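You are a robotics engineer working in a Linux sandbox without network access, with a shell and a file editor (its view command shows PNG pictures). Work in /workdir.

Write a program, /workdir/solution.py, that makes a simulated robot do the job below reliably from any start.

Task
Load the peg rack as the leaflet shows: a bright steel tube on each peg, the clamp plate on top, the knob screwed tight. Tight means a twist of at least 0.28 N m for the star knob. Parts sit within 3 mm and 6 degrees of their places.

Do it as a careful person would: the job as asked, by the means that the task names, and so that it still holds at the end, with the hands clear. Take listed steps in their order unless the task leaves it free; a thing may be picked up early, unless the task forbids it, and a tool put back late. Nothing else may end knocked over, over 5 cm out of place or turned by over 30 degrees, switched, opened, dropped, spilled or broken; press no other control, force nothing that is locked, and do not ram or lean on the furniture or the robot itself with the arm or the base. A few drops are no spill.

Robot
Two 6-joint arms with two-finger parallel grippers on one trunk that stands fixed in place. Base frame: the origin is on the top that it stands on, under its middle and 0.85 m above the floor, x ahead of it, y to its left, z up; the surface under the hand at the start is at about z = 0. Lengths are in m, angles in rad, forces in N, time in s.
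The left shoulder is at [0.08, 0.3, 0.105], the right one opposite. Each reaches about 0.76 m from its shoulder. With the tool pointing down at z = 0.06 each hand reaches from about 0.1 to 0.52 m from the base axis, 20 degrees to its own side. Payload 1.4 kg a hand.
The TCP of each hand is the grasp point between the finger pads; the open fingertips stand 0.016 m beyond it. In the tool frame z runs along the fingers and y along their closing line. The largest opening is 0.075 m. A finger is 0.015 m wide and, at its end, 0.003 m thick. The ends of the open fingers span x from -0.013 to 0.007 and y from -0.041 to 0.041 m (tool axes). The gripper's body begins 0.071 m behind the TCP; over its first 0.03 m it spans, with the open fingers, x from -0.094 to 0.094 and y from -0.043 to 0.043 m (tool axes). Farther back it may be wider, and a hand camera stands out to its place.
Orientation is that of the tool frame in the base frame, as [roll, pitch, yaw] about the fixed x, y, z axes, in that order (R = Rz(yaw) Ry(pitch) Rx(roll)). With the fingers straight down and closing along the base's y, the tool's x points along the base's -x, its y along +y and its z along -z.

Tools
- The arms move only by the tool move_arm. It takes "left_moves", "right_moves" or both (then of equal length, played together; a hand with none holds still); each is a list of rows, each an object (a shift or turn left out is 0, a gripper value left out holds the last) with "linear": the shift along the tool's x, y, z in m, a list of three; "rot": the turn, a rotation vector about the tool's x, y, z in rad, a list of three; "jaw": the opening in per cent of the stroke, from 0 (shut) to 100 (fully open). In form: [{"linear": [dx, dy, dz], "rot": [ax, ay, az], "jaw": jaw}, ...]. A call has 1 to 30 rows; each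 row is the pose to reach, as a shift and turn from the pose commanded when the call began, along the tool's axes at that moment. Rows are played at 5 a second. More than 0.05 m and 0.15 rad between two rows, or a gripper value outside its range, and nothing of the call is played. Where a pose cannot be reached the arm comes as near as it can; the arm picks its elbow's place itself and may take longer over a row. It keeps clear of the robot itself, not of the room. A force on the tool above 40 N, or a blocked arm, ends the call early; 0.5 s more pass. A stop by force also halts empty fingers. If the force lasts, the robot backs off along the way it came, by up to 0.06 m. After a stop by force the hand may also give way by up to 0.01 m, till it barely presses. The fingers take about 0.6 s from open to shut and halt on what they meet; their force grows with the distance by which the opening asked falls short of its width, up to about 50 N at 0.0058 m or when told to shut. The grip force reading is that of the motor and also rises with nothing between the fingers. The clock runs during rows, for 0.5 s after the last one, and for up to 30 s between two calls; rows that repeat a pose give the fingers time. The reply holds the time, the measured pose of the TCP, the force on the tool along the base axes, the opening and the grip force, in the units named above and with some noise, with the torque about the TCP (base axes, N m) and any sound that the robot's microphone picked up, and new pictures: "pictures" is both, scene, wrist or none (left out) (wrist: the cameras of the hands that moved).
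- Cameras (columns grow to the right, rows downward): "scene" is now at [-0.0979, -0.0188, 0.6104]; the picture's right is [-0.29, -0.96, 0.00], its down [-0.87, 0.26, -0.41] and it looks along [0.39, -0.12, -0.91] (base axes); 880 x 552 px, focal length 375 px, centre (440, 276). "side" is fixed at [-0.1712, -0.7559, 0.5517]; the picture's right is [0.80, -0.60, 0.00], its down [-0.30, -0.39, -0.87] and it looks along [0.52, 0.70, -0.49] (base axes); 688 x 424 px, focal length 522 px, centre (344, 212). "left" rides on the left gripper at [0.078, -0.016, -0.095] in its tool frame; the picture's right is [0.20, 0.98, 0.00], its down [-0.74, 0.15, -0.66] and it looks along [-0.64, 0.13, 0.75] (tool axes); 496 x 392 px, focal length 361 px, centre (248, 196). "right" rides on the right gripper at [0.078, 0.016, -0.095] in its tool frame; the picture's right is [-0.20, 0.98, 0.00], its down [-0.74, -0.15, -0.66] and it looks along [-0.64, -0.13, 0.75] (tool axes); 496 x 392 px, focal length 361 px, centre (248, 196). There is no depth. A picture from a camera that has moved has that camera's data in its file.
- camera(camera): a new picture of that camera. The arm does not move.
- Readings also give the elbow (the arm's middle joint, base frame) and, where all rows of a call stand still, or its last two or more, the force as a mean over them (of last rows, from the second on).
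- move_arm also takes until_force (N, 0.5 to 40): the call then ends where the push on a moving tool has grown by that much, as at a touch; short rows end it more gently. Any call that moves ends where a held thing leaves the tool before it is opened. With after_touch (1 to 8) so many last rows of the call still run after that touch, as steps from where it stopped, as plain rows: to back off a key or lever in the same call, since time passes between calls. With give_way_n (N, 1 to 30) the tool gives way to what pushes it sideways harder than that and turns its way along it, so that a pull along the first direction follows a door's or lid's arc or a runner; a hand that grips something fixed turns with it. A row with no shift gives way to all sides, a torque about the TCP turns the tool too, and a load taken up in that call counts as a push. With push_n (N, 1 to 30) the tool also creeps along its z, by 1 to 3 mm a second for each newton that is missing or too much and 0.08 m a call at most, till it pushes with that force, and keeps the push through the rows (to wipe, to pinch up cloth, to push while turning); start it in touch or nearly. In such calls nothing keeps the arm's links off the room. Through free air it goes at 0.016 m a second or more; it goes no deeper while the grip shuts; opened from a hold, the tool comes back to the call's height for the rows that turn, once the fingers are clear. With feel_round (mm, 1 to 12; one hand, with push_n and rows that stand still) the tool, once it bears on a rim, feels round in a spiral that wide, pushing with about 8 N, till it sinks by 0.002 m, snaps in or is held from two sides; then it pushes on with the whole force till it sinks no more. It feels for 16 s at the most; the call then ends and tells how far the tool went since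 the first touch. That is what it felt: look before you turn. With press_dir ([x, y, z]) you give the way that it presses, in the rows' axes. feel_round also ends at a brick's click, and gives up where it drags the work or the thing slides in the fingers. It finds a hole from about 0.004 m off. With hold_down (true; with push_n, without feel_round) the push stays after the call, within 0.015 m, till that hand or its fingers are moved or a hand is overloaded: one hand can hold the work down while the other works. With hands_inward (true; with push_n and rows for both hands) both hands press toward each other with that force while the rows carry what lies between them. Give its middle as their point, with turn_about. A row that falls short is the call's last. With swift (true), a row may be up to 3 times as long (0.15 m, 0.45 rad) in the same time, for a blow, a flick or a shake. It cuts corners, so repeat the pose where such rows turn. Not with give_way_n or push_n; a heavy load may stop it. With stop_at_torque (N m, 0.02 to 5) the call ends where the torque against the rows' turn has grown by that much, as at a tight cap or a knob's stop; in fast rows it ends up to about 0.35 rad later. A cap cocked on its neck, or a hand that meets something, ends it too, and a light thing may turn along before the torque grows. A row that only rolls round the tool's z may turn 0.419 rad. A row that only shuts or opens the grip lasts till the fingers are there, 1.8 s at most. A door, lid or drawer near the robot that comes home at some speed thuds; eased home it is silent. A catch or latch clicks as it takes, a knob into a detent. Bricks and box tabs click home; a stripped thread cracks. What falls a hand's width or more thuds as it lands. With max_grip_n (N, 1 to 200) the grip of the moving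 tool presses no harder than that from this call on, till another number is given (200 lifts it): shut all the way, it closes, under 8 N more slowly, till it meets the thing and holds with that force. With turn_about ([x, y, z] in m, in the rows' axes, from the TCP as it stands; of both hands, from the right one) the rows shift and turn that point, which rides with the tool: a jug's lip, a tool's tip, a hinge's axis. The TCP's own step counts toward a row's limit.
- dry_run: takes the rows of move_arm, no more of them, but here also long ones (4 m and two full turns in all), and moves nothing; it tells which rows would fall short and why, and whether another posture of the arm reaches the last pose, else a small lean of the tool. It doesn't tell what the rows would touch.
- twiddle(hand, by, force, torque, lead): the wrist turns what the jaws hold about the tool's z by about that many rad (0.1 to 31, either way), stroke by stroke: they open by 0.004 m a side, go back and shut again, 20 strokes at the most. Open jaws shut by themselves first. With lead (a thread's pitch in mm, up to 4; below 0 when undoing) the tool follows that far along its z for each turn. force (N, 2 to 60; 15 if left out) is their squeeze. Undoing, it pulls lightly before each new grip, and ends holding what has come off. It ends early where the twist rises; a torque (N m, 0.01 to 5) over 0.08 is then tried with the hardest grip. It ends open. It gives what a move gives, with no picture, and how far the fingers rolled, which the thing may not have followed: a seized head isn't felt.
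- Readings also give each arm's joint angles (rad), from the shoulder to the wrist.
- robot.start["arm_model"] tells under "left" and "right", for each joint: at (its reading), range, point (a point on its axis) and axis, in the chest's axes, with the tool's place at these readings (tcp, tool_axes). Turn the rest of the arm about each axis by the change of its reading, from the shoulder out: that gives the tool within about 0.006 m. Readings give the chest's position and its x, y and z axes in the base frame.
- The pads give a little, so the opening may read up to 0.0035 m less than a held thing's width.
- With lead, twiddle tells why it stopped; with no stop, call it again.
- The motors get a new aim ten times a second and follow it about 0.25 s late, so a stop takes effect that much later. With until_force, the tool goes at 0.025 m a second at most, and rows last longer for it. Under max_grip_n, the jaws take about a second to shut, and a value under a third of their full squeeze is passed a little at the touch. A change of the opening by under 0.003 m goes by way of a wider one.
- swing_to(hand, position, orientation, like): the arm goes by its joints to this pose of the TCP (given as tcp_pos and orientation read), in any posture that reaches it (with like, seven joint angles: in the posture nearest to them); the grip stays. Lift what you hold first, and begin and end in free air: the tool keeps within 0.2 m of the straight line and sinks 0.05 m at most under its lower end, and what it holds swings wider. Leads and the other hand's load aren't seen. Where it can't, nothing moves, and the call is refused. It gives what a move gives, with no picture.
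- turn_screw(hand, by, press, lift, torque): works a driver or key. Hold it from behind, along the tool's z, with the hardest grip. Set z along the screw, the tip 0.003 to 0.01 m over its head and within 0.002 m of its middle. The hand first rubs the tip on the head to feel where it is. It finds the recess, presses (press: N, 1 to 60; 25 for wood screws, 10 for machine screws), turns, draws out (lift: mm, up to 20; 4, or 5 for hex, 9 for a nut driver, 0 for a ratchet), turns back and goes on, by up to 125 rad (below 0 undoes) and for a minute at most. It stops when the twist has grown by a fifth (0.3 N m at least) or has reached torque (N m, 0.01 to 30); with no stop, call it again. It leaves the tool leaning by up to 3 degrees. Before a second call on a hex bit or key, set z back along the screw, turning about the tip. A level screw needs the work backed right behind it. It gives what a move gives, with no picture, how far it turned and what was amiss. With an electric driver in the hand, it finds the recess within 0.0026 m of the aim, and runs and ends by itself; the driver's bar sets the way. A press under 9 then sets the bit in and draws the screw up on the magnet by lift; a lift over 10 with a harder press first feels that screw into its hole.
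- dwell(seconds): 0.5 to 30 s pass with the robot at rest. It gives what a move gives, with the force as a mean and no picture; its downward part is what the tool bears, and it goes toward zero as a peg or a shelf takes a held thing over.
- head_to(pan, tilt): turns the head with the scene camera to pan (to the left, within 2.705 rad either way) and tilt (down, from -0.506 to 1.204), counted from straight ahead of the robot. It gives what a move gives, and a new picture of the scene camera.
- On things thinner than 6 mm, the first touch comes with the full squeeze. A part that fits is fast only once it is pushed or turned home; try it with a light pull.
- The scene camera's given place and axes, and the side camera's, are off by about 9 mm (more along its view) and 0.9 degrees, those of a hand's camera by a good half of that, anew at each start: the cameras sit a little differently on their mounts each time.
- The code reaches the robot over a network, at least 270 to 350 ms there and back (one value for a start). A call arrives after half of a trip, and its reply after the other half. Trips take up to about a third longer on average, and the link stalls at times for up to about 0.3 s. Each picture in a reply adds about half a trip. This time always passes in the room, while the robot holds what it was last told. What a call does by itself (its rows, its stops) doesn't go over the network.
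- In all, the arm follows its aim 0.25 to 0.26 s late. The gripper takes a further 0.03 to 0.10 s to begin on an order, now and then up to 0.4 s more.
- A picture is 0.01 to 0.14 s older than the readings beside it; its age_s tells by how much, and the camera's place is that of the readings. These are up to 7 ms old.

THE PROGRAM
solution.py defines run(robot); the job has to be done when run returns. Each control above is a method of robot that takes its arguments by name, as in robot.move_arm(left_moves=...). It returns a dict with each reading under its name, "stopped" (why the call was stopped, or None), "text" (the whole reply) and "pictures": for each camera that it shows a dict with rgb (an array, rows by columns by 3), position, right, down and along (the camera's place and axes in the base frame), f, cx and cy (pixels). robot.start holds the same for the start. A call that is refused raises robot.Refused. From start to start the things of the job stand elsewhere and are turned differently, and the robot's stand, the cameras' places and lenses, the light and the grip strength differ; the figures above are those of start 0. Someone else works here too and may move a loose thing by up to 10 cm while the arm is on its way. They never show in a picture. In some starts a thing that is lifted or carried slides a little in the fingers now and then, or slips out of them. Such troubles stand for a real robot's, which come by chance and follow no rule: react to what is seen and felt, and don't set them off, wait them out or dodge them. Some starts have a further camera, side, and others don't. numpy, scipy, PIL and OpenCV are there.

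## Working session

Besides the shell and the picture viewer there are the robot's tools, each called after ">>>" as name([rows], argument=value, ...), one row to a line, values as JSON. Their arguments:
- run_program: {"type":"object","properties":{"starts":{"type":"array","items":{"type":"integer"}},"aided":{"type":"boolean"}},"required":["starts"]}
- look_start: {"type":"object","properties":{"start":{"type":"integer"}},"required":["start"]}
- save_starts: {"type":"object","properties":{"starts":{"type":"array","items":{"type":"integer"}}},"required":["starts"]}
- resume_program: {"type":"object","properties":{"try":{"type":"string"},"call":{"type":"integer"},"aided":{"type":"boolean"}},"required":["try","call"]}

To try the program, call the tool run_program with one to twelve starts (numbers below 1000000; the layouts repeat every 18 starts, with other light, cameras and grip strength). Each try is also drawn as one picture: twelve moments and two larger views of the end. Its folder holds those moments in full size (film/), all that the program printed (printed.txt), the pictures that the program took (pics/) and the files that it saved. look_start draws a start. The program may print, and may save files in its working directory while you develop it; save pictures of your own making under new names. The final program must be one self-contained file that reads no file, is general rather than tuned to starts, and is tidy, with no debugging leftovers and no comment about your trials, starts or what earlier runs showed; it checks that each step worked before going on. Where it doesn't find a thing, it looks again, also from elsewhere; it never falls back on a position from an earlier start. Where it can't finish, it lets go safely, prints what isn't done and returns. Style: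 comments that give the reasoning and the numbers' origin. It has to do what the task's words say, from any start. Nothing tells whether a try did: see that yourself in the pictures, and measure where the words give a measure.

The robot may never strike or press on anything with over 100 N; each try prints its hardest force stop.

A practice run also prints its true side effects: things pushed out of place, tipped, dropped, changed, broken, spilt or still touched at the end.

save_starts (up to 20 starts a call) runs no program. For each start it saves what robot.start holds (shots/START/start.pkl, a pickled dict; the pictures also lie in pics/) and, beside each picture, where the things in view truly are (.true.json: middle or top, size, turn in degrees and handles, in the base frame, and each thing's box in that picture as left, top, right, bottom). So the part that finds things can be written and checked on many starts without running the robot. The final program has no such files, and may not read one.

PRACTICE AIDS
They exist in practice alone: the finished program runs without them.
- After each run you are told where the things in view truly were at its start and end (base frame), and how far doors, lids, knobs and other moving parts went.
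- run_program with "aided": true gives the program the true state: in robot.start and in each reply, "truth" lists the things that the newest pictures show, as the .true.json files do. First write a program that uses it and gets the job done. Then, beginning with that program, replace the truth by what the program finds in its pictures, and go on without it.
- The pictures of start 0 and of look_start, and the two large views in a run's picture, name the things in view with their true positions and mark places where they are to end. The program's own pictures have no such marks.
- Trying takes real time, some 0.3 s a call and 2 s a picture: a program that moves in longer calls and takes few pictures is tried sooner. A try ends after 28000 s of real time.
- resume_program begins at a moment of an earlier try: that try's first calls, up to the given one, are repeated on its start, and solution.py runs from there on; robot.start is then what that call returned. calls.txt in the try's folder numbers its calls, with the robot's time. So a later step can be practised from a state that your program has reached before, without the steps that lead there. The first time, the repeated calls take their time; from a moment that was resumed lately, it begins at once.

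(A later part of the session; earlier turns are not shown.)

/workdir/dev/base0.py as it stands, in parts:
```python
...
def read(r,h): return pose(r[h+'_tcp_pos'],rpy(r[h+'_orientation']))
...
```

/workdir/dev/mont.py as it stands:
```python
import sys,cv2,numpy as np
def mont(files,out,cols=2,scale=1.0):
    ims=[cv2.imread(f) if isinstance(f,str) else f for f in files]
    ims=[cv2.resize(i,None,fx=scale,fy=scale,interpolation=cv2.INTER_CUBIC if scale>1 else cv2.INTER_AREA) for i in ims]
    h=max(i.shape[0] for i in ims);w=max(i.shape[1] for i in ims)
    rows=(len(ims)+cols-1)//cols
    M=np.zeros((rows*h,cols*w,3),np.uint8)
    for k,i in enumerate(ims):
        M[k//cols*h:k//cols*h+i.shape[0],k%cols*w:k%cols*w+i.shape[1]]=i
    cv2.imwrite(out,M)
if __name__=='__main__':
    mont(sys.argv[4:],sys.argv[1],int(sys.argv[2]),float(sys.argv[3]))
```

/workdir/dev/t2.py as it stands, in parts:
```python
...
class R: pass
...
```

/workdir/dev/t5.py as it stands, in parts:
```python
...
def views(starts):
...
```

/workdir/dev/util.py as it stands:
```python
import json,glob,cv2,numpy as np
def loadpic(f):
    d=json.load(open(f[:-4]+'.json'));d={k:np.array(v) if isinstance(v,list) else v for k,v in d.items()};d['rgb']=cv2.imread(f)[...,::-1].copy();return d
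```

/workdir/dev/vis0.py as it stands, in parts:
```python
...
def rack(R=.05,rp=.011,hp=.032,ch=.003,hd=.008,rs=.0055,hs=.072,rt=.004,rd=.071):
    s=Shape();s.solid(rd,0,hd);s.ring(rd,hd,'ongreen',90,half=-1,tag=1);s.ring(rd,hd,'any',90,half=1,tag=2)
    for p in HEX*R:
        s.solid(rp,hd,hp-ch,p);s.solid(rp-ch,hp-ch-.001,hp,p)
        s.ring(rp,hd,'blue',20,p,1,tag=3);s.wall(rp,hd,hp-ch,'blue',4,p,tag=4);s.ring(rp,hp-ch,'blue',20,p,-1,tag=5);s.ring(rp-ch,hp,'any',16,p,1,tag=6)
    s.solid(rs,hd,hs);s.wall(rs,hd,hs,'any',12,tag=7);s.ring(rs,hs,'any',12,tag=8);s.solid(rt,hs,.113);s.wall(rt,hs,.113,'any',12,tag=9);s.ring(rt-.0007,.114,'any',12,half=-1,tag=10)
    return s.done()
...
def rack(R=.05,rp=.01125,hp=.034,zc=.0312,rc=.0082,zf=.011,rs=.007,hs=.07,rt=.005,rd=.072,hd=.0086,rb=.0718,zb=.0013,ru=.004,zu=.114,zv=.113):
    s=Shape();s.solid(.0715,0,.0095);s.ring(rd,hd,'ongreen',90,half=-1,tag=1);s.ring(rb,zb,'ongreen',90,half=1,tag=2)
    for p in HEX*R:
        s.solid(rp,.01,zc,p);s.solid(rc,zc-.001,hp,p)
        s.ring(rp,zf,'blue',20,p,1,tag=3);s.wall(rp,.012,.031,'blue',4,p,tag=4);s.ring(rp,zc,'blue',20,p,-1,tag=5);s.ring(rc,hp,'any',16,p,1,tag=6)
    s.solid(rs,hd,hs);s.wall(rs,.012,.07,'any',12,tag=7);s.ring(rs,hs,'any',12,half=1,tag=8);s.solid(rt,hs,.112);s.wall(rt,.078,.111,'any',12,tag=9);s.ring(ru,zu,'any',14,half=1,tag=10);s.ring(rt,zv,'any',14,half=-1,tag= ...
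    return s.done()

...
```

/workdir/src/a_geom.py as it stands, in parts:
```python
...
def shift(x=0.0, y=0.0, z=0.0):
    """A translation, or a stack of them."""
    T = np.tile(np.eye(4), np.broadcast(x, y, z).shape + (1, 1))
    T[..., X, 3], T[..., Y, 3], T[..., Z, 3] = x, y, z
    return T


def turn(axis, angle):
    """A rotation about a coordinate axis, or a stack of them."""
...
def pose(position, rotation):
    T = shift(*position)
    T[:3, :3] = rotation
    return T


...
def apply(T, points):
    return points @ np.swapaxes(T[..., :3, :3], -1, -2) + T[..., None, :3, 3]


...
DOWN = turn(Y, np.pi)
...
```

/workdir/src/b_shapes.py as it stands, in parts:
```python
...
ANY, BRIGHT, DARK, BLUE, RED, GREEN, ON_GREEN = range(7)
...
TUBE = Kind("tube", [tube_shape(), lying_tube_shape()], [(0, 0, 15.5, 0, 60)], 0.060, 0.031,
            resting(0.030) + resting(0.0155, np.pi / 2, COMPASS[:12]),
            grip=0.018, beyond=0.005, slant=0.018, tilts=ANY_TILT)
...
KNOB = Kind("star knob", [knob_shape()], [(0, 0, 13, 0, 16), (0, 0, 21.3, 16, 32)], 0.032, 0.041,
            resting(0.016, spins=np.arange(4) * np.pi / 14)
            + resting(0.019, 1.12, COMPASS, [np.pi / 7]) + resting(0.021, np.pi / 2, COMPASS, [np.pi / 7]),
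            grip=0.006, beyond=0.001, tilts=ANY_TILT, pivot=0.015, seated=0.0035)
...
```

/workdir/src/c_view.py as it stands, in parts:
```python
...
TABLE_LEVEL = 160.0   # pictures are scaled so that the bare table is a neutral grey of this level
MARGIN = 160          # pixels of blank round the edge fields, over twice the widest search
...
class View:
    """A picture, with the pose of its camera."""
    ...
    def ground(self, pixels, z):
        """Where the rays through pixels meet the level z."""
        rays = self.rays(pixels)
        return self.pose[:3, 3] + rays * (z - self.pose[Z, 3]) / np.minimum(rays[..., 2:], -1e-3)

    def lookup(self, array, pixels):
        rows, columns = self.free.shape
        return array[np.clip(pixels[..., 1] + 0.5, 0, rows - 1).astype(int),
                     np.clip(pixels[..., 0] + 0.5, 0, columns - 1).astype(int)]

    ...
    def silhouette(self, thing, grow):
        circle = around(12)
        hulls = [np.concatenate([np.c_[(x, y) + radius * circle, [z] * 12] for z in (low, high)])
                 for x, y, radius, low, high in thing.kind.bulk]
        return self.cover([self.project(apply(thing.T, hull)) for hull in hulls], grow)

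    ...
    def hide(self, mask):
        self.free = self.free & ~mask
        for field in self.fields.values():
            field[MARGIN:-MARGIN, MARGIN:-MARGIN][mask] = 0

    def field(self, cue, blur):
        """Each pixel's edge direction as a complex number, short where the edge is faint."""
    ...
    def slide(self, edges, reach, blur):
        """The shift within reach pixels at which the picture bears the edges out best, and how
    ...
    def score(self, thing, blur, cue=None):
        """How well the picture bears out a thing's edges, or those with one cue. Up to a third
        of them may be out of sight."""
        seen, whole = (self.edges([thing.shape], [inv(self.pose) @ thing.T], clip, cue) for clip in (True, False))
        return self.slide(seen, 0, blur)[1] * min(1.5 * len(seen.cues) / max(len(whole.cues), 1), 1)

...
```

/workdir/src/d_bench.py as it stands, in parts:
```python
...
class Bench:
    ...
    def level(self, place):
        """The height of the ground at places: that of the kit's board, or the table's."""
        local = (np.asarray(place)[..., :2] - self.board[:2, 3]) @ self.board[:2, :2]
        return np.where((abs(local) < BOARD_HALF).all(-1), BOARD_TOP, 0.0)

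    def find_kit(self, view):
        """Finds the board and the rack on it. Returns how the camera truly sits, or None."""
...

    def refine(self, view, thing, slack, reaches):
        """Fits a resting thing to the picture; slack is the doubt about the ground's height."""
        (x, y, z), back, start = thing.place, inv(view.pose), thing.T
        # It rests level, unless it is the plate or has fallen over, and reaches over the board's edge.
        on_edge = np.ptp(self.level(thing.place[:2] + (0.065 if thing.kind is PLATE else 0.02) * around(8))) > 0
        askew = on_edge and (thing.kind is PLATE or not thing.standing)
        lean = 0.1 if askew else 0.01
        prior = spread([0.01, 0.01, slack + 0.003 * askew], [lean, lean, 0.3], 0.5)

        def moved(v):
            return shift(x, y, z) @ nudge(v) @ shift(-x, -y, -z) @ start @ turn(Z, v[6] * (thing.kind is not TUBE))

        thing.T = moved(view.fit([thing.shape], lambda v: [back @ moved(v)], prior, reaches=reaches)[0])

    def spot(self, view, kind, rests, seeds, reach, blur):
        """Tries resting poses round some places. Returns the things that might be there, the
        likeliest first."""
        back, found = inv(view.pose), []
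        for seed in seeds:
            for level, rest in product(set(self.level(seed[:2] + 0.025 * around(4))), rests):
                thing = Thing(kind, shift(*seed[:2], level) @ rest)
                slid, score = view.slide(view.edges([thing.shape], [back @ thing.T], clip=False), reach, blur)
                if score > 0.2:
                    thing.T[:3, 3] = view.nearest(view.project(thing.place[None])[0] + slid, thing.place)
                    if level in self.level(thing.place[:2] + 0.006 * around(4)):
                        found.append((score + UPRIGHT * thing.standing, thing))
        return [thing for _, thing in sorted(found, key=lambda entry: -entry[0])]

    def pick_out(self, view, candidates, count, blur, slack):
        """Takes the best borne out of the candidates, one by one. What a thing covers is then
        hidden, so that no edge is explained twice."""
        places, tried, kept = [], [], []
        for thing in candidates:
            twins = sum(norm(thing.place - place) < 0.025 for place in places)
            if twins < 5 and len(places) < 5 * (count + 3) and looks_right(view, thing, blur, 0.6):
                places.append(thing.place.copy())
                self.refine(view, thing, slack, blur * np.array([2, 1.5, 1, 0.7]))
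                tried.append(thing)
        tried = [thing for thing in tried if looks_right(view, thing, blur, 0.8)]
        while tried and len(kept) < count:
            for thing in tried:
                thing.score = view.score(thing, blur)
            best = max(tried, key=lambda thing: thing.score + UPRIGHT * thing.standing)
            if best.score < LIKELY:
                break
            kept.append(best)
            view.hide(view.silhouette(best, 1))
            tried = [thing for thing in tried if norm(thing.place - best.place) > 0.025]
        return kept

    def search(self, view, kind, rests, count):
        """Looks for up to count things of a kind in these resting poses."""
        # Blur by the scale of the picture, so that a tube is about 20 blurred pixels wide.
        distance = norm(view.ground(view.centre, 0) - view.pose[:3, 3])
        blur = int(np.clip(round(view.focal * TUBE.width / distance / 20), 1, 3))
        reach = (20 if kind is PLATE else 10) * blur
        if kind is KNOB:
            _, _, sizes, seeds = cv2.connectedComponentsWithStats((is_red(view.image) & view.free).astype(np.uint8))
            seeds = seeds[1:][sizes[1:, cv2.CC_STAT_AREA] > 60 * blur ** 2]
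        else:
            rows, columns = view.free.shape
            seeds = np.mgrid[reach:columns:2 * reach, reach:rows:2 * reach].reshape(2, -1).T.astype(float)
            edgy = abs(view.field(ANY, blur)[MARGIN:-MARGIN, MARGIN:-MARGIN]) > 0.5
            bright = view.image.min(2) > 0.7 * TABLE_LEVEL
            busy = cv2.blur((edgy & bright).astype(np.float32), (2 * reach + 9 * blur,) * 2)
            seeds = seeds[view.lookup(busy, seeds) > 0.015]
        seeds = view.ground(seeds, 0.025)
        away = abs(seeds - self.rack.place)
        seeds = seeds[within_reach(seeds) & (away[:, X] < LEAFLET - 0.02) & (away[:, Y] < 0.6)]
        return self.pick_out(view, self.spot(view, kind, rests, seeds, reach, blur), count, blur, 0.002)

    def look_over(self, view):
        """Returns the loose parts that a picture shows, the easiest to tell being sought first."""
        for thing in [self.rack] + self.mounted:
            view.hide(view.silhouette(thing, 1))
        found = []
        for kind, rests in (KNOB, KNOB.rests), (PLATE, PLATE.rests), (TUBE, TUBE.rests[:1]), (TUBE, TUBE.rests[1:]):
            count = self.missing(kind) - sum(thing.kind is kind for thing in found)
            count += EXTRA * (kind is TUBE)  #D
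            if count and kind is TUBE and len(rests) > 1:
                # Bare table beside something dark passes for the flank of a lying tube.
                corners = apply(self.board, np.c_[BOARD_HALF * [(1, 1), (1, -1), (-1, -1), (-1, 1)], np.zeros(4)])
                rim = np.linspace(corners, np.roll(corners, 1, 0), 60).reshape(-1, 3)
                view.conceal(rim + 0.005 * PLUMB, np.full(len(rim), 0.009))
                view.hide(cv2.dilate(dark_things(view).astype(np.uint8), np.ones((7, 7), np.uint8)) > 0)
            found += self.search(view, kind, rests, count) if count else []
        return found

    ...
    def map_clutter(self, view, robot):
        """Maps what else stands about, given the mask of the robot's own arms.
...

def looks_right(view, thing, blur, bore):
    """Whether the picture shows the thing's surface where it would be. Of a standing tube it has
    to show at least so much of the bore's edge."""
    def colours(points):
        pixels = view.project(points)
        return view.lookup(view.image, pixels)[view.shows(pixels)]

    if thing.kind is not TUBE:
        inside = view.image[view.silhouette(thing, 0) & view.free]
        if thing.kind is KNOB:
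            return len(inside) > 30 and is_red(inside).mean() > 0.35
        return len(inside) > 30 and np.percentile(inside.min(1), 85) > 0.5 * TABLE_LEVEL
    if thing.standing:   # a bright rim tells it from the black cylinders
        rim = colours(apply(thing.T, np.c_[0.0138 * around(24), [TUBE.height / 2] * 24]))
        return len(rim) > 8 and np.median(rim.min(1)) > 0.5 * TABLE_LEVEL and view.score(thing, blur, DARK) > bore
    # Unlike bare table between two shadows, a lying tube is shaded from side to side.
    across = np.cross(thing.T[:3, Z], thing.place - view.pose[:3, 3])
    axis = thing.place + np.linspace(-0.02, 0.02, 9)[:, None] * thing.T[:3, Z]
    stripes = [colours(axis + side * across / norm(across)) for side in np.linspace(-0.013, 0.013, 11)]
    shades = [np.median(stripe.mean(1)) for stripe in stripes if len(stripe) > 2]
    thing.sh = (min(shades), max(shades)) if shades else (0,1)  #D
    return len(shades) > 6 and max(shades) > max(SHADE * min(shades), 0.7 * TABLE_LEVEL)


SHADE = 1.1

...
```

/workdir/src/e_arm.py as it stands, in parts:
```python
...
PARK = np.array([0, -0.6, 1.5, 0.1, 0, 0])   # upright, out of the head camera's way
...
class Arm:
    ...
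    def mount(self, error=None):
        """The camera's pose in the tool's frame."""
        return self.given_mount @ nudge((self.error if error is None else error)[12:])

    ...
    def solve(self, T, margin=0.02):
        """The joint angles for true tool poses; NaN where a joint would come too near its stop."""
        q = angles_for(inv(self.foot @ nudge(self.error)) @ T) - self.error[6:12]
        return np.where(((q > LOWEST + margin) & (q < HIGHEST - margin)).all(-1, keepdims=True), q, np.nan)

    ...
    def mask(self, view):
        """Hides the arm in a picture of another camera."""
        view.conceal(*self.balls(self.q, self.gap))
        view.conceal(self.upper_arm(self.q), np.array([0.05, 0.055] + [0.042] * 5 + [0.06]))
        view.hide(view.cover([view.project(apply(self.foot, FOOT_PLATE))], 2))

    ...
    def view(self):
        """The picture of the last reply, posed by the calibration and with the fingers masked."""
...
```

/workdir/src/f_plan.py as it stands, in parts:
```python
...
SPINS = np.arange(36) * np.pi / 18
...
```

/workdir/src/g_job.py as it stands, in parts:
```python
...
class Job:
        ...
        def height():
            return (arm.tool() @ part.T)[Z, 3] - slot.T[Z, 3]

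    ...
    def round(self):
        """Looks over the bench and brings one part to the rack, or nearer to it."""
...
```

View /workdir/v/m.png

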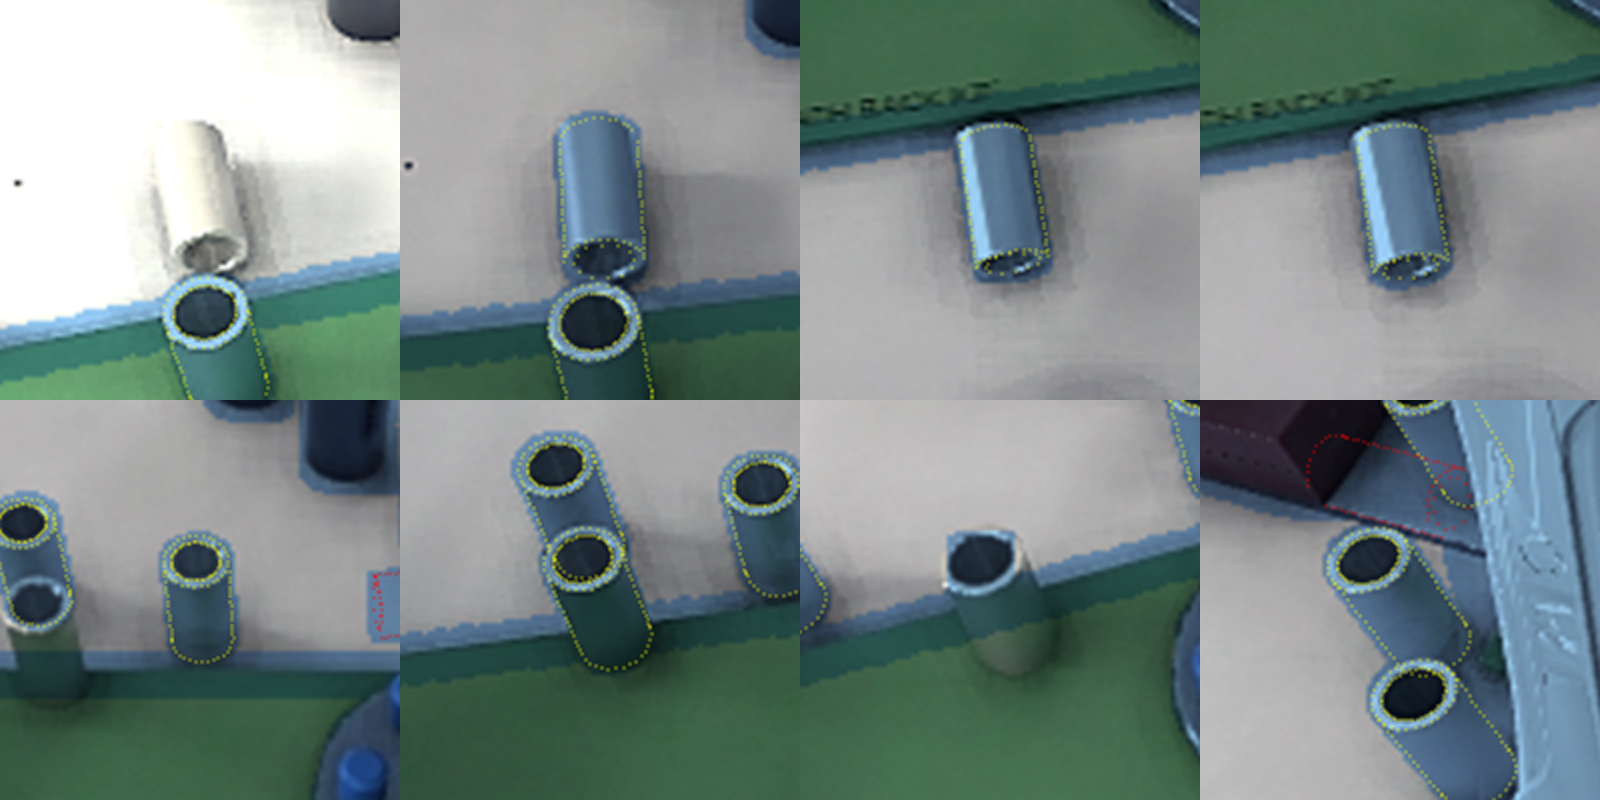

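```bash
cd /workdir; python3 - <<'E'
p='src/d_bench.py'; s=open(p).read()
a=s.index("            if count and kind is TUBE and len(rests) > 1:"); b=s.index("            found += self.search")
s=s[:a]+s[b:]
s=s.replace('''            kept.append(best)
            view.hide(view.silhouette(best, 1))
            tried = [thing for thing in tried if norm(thing.place - best.place) > 0.025]
        return kept
''','''            kept.append(best)
            tried = [thing for thing in tried if norm(thing.place - best.place) > 0.025]
            if not best.standing:
                view.hide(view.silhouette(best, 1))
        for thing in kept:
            view.hide(view.silhouette(thing, 1))
        return kept
''')
s=s.replace("max(shades) > max(SHADE * min(shades), 0.7 * TABLE_LEVEL)","0.45 * TABLE_LEVEL < min(shades) < max(shades) / SHADE").replace("SHADE = 1.1","SHADE = 1.3")
s=s.replace("np.median(stripe.mean(1))","np.median(stripe.min(1))")
open(p,'w').write(s)
E
export OMP_NUM_THREADS=1 OPENBLAS_NUM_THREADS=1; (python3 dev/t2.py $(seq 0 26) > /tmp/a.txt 2>&1 & python3 dev/t2.py $(seq 27 53) > /tmp/b.txt 2>&1; wait); cat /tmp/a.txt /tmp/b.txt | grep -v "no kit" | sed 's/ |//g; s/ [0-9]*s$//'
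```

```text
0 L70(129-227) L48X(111-158) L43X(115-153) 
1 L74(104-253) L45X(107-142) L39X(109-150) 
2 L62X(73-121) L53X(93-123) L48(98-202) 
3 L75(100-243) L58(117-191) L56X(110-149) L49X(94-155) 
4 L85(107-249) L41X(112-161) L40X(93-126) 
5 L54X(101-176) L51X(141-227) 
6 L55X(101-136) L38X(117-192) L37X(85-124) L36X(108-172) 
7 L84(99-255) L48(103-211) L45X(104-159) L39X(109-152) 
8 L91X L47X(83-127) L39X(119-159) MISS ['st']
11 L87(122-235) L51(91-179) L51X(73-145) L43X(111-159) 
12 L44X(90-124) L42X(107-139) 
13 L86(120-243) L52X(153-216) L44X(91-132) 
14 71[17] L35X(109-148) L34X(105-142) L32X(108-152) L41X(109-150) 
15 65[16] L48X(115-162) L47X(112-164) 
16 L87(109-233) L48X(104-145) L47X(113-154) 
17 L85(144-233) L80(106-233) L45X(114-157) L40X(93-166) 
18 70[15] L73(131-241) L50X(74-176) L41X(115-155) 
19 L86(187-272) L54X(195-272) L50X(182-252) 
20 L59X(86-262) L53(167-262) L51X(141-203) 
21 L85(112-222) L75(111-257) L55X(88-143) L53X(121-167) 
22 76[9] L79(122-243) L56X(80-128) L41X(132-182) L41X(97-196) MISS ['br']
23 70[9] L51X(128-208) L47X(74-129) 
24 L56X(101-135) L41X(105-142) L38X(112-150) L36X(136-180) MISS ['br']
25 L89(102-266) L52(98-212) L50X(89-166) L43X(110-144) 
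26 L47X(121-215) L43X(96-140) 
29 L85(122-228) L52X(76-138) L50(85-169) L48X(109-151) 
30 L45X(100-130) L41X(113-148) 
31 L83(126-246) L56X(100-130) L45X(92-119) 
32 65[16] L37X(88-139) L35X(87-113) L35X(86-141) L33X(90-125) 
33 90[17] L49X(110-153) L43X(90-125) 
34 L81(103-246) L43X(112-151) L43X(77-136) 
35 L86(103-233) L81(137-244) L40X(115-158) L37X(103-181) 
36 68[16] L71(126-237) L52X(113-207) L44X(106-152) 
37 L85(115-240) L46X(90-144) L44X(99-137) 
38 L52X(88-118) L51(98-202) L49X(92-131) 
39 L76(97-252) L48X(93-152) L46(118-182) L41X(93-149) 
40 75[10] L73(114-262) L42X(116-162) L38X(89-151) 
41 L52X(118-158) L51X(121-213) 
42 L38X(97-144) L37X(98-129) L37X(93-126) L36X(107-156) 
43 L84(96-249) L55(101-194) L45X(97-150) L42X(103-139) 
44 L41X(93-135) L42X(100-148) 
47 L85(118-248) L72(92-192) L51X(98-145) L49X(111-157) 
48 L43X(100-131) L41X(104-142) 
49 L82(110-250) L50X(115-152) L45X(107-156) 
50 76[10] L42X(117-160) L42X(91-146) L37X(125-166) L34X(96-129) 
51 L41X(76-158) L37X(128-182) 
52 L85(105-252) L50X(74-139) L42X(118-157) 
53 L86(105-255) L80(133-259) L50X(112-155) L36X(118-161) 
```

```bash
cd /workdir/dev; export OMP_NUM_THREADS=1 OPENBLAS_NUM_THREADS=1; cat > t8.py <<'E'
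from t5 import *
for s,b,v,off,TT in views([22,24]):
    C=[]
    b.pick_out=lambda view,c,*a:C.extend(c) or []
    b.search(v,TUBE,TUBE.rests[:1],8)
    for x in TT:
        if x['name']=='bright tube' and x['tilt']<20:
            print(s,x['centre'],[(i,(c.place-off-x['centre']).round(3),round(v.score(c,1),2),round(v.score(c,1,DARK),2),looks_right(v,c,1,0)) for i,c in enumerate(C) if norm(c.place-off-x['centre'])<.03])
E
python3 t8.py | sed 's/np.float64//g; s/array//g;s/np.//g'
```

```text
22 [0.387, 0.138, 0.03] [(0, ([ 0.004, -0.002, -0.   ]), (0.69), (0.98), True_), (10, ([-0.02 , -0.012,  0.   ]), (0.39), (0.67), True_), (26, ([-0.021, -0.014,  0.001]), (0.33), (0.64), True_), (28, ([-0.018, -0.014, -0.   ]), (0.3), (0.64), True_)]
22 [0.136, -0.158, 0.03] [(3, ([-0.002,  0.005, -0.   ]), (0.62), (0.94), True_), (47, ([-0.029, -0.002,  0.   ]), (0.24), (0.55), True_), (57, ([ 0.026, -0.013, -0.   ]), (0.21), (0.42), True_)]
22 [0.38, 0.241, 0.03] [(2, ([ 0.007, -0.002,  0.   ]), (0.62), (0.87), True_), (29, ([-0.017, -0.016,  0.   ]), (0.31), (0.48), True_), (41, ([ 0.009,  0.006, -0.   ]), (0.32), (0.34), True_), (48, ([-0.014, -0.024,  0.   ]), (0.23), (0.33), True_)]
22 [0.397, -0.054, 0.03] [(1, ([-0.001, -0.002, -0.   ]), (0.64), (0.89), True_), (20, ([ 0.003,  0.003, -0.001]), (0.35), (0.33), True_)]
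22 [0.33, 0.047, 0.042] [(39, ([ 0.008, -0.004, -0.001]), (0.3), (0.59), True_)]
24 [0.201, 0.509, 0.03] [(0, ([-0.003,  0.002, -0.001]), (0.73), (0.99), True_), (1, ([-0.003,  0.   , -0.   ]), (0.7), (0.99), True_), (40, ([-0.005, -0.028,  0.   ]), (0.41), (0.51), True_)]
24 [0.151, 0.458, 0.03] [(2, ([-0.003, -0.   ,  0.   ]), (0.82), (0.99), True_)]
24 [0.383, 0.242, 0.03] [(3, ([ 0.   ,  0.001, -0.   ]), (0.62), (0.86), True_), (38, ([-0.025, -0.01 ,  0.   ]), (0.31), (0.36), True_)]
24 [0.324, 0.358, 0.042] []
24 [0.287, 0.538, 0.03] [(8, ([-0.004,  0.002, -0.   ]), (0.65), (0.85), True_)]
24 [0.309, 0.445, 0.042] []
```

```bash
cd /workdir; python3 - <<'E'
p='src/d_bench.py'; s=open(p).read()
s=s.replace('''                slid, score = view.slide(view.edges([thing.shape], [back @ thing.T], clip=False), reach, blur)
                if score > 0.2:
''','''                bore = kind is TUBE and thing.standing
                edges = view.edges([thing.shape], [back @ thing.T], False, DARK if bore else None)
                slid, score = view.slide(edges, reach, blur)
                if score > (0.55 if bore else 0.2):
''')
s=s.replace("def pick_out(self, view, candidates, count, blur, slack):","def pick_out(self, view, candidates, count, blur, rigour):")
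s=s.replace("looks_right(view, thing, blur, 0.6)","looks_right(view, thing, blur, 0.6 * rigour)").replace("looks_right(view, thing, blur, 0.8)","looks_right(view, thing, blur, rigour)")
s=s.replace("self.refine(view, thing, slack, blur","self.refine(view, thing, blur").replace("def refine(self, view, thing, slack, reaches):","def refine(self, view, thing, reaches):")
s=s.replace('"""Fits a resting thing to the picture; slack is the doubt about the ground\'s height."""','"""Fits a resting thing to the picture."""')
s=s.replace("[0.01, 0.01, slack + 0.003 * askew]","[0.01, 0.01, 0.004 if askew else 0.001]")
s=s.replace("count, blur, 0.002)","count, blur, rigour)").replace("def search(self, view, kind, rests, count):","def search(self, view, kind, rests, count, rigour):")
s=s.replace("def look_over(self, view):","def look_over(self, view, rigour=1.0):").replace("self.search(view, kind, rests, count) if","self.search(view, kind, rests, count, rigour) if")
s=s.replace('''def looks_right(view, thing, blur, bore):
    """Whether the picture shows the thing's surface where it would be. Of a standing tube it has
    to show at least so much of the bore's edge."""''','''def looks_right(view, thing, blur, rigour):
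    """Whether the picture shows the thing's surface where it would be. At a rigour of 1, the
    limits lie midway between what tubes and what their lookalikes give."""''')
s=s.replace("view.score(thing, blur, DARK) > bore","view.score(thing, blur, DARK) > 0.8 * rigour")
s=s.replace("return len(shades) > 6 and 0.45 * TABLE_LEVEL < min(shades) < max(shades) / SHADE\n\n\nSHADE = 1.3\n",
 "return (len(shades) > 6 and max(shades) > rigour * TABLE_LEVEL\n            and 0.45 * rigour * TABLE_LEVEL < min(shades) < max(shades) / (1 + 0.4 * rigour))\n")
open(p,'w').write(s)
E
export OMP_NUM_THREADS=1 OPENBLAS_NUM_THREADS=1; sed -i 's/^EXTRA=2/EXTRA=0/' dev/t2.py; (python3 dev/t2.py $(seq 0 26) > /tmp/a.txt 2>&1 & python3 dev/t2.py $(seq 27 53) > /tmp/b.txt 2>&1; wait); cat /tmp/a.txt /tmp/b.txt | grep -v "no kit" | sed 's/ |//g; s/([0-9-]*)//g' | tr '\n' ';'
```

```text
0 L68  11s;1 L74  14s;2 L48  19s;3 L75 L55  19s;4 L85  16s;5  7s;6 L38X L36X  15s;7 L84 L49  18s;8 L91X MISS ['st'] 8s;11 L87 L52  18s;12  8s;13 L86  14s;14 71[17]  16s;15 65[16]  7s;16 L87  19s;17 L85 L80  19s;18 70[15] L73  12s;19 L86  14s;20 L59X MISS ['brL'] 19s;21 L81 L75  13s;22 76[9] L79 L41X MISS ['br'] 18s;23 70[9]  7s;24 MISS ['br'] 15s;25 L89 L52  14s;26  7s;29 L85 L50  11s;30  8s;31 L83  18s;32 66[16]  16s;33 90[17]  8s;34 L81  17s;35 L86 L81  13s;36 69[16] L71  13s;37 L86  13s;38 L51  14s;39 L76 L46  18s;40 74[11] L73  12s;41  7s;42 L36X L31X  15s;43 L84 L55  20s;44  8s;47 L85 L71  14s;48  6s;49 L82  13s;50 L33X  15s;51  8s;52 L85  16s;53 L85 L80  15s;
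```

```bash
cd /workdir/dev; export OMP_NUM_THREADS=1 OPENBLAS_NUM_THREADS=1; cat > t8.py <<'E'
from t5 import *
for s,b,v,off,TT in views([22]):
    C=[]
    b.pick_out=lambda view,c,*a:C.extend(c) or []
    b.search(v,TUBE,TUBE.rests[:1],8,1)
    x=[x for x in TT if x['centre'][0]==.33 and x['name']=='bright tube'][0]
    for i,c in enumerate(C):
        if norm(c.place-off-x['centre'])<.03:
            print(i,len(C),(c.place-off-x['centre']).round(3),round(v.score(c,1),2),round(v.score(c,1,DARK),2),looks_right(v,c,1,0))
            b.refine(v,c,[2,1.5,1,.7]);print(i,(c.place-off-x['centre']).round(3),round(v.score(c,1),2),round(v.score(c,1,DARK),2),looks_right(v,c,1,0))
    print(b.board,b.level(np.array(x['centre'])+off))
E
python3 t8.py | sed 's/np.float64//g; s/array//g;s/np.//g'
```

```text
[[ 0.017 -1.     0.     0.277]
 [ 1.     0.017  0.    -0.083]
 [ 0.     0.     1.     0.012]
 [ 0.     0.     0.     1.   ]] 0.012
```

```bash
cd /workdir; python3 - <<'E'
p='src/d_bench.py'; s=open(p).read()
a=s.index("            edgy = abs("); b=s.index("        seeds = view.ground(seeds, 0.025)")
s=s[:a]+'''        if kind is not KNOB and len(rests) > 1:   # to save time, only where there are bright edges
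            edgy = abs(view.field(ANY, blur)[MARGIN:-MARGIN, MARGIN:-MARGIN]) > 0.5
            bright = view.image.min(2) > 0.7 * TABLE_LEVEL
            busy = cv2.blur((edgy & bright).astype(np.float32), (2 * reach + 9 * blur,) * 2)
            seeds = seeds[view.lookup(busy, seeds) > 0.03]
'''+s[b:]
open(p,'w').write(s)
E
export OMP_NUM_THREADS=1 OPENBLAS_NUM_THREADS=1; (python3 dev/t2.py 22 20 2 3 7 11 > /tmp/a.txt 2>&1 & python3 dev/t2.py 25 29 38 39 43 15 > /tmp/b.txt 2>&1; wait); cat /tmp/a.txt /tmp/b.txt | grep -v "no kit" | sed 's/ |//g; s/([0-9-]*)//g' | tr '\n' ';'
cat > dev/t9.py <<'E'
from t2 import *
def mock(run,s,k=1):
    r=R();r.start=pickle.load(open(f'/workdir/shots/{s}/start.pkl','rb'));j=Job(r)
    H=[x for x in pickle.load(open(f'/workdir/runs/{run}/shots.pkl','rb')) if x['name']=='head']
    v=View(H[k]['pic']);b=j.bench;N=b.find_kit(v);v.pose=v.pose@N
    for a in j.arms:a.q=a.aim=PARK.copy();a.mask(v)
    robot=~v.free
    b.loose=b.look_over(v);b.map_clutter(v,robot)
    return j,v
if __name__=='__main__':
    j,v=mock('020_start2',2);b=j.bench;a=j.arms[1]
    print([(t.kind.name,t.place,t.standing) for t in b.loose],b.rack.place)
    target=b.rack.place+[0,0,.03]
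    leans = turn(Y, np.radians([-45, -30, -15, 0, 15, 30, 45]))[:, None]
    aim = apply(a.mount(), np.array([0, -0.2, 1]) * np.array([[0.22], [0.26], [0.32], [0.4]]))
    poses = shift(*target) @ turn(Z, SPINS[::2, None, None]) @ leans @ DOWN @ shift(*-aim.T)
    q=a.solve(poses,.035);ok=np.isfinite(q[...,0]);print(ok.sum(),np.sort(poses[...,2,3][ok])[::-1][:20])
E
cd dev; python3 t9.py
```

```text
22 76[9] L79  13s;20 L59X MISS ['brL'] 15s;2 L48  13s;3 L75 L55  14s;7 L84 L49  17s;11 L87 L52  15s;25 L89 L52  12s;29 L85 L50  12s;38 L51  11s;39 L76 L46  14s;43 L84 L55  16s;15 65[16]  6s;[('star knob', array([ 0.22 , -0.408,  0.028]), np.True_), ('clamp plate', array([ 0.251, -0.288,  0.032]), np.True_), ('tube', array([ 0.168, -0.011,  0.042]), np.True_), ('tube', array([0.122, 0.06 , 0.03 ]), np.True_), ('tube', array([0.257, 0.026, 0.042]), np.True_), ('tube', array([0.247, 0.243, 0.03 ]), np.True_), ('tube', array([0.321, 0.166, 0.03 ]), np.True_), ('tube', array([0.349, 0.022, 0.016]), np.False_)] [ 0.217 -0.125  0.012]
79 [0.186 0.186 0.186 0.185 0.185 0.185 0.173 0.173 0.173 0.16  0.16  0.16  0.16  0.16  0.16  0.16  0.147 0.147 0.147 0.147]
```

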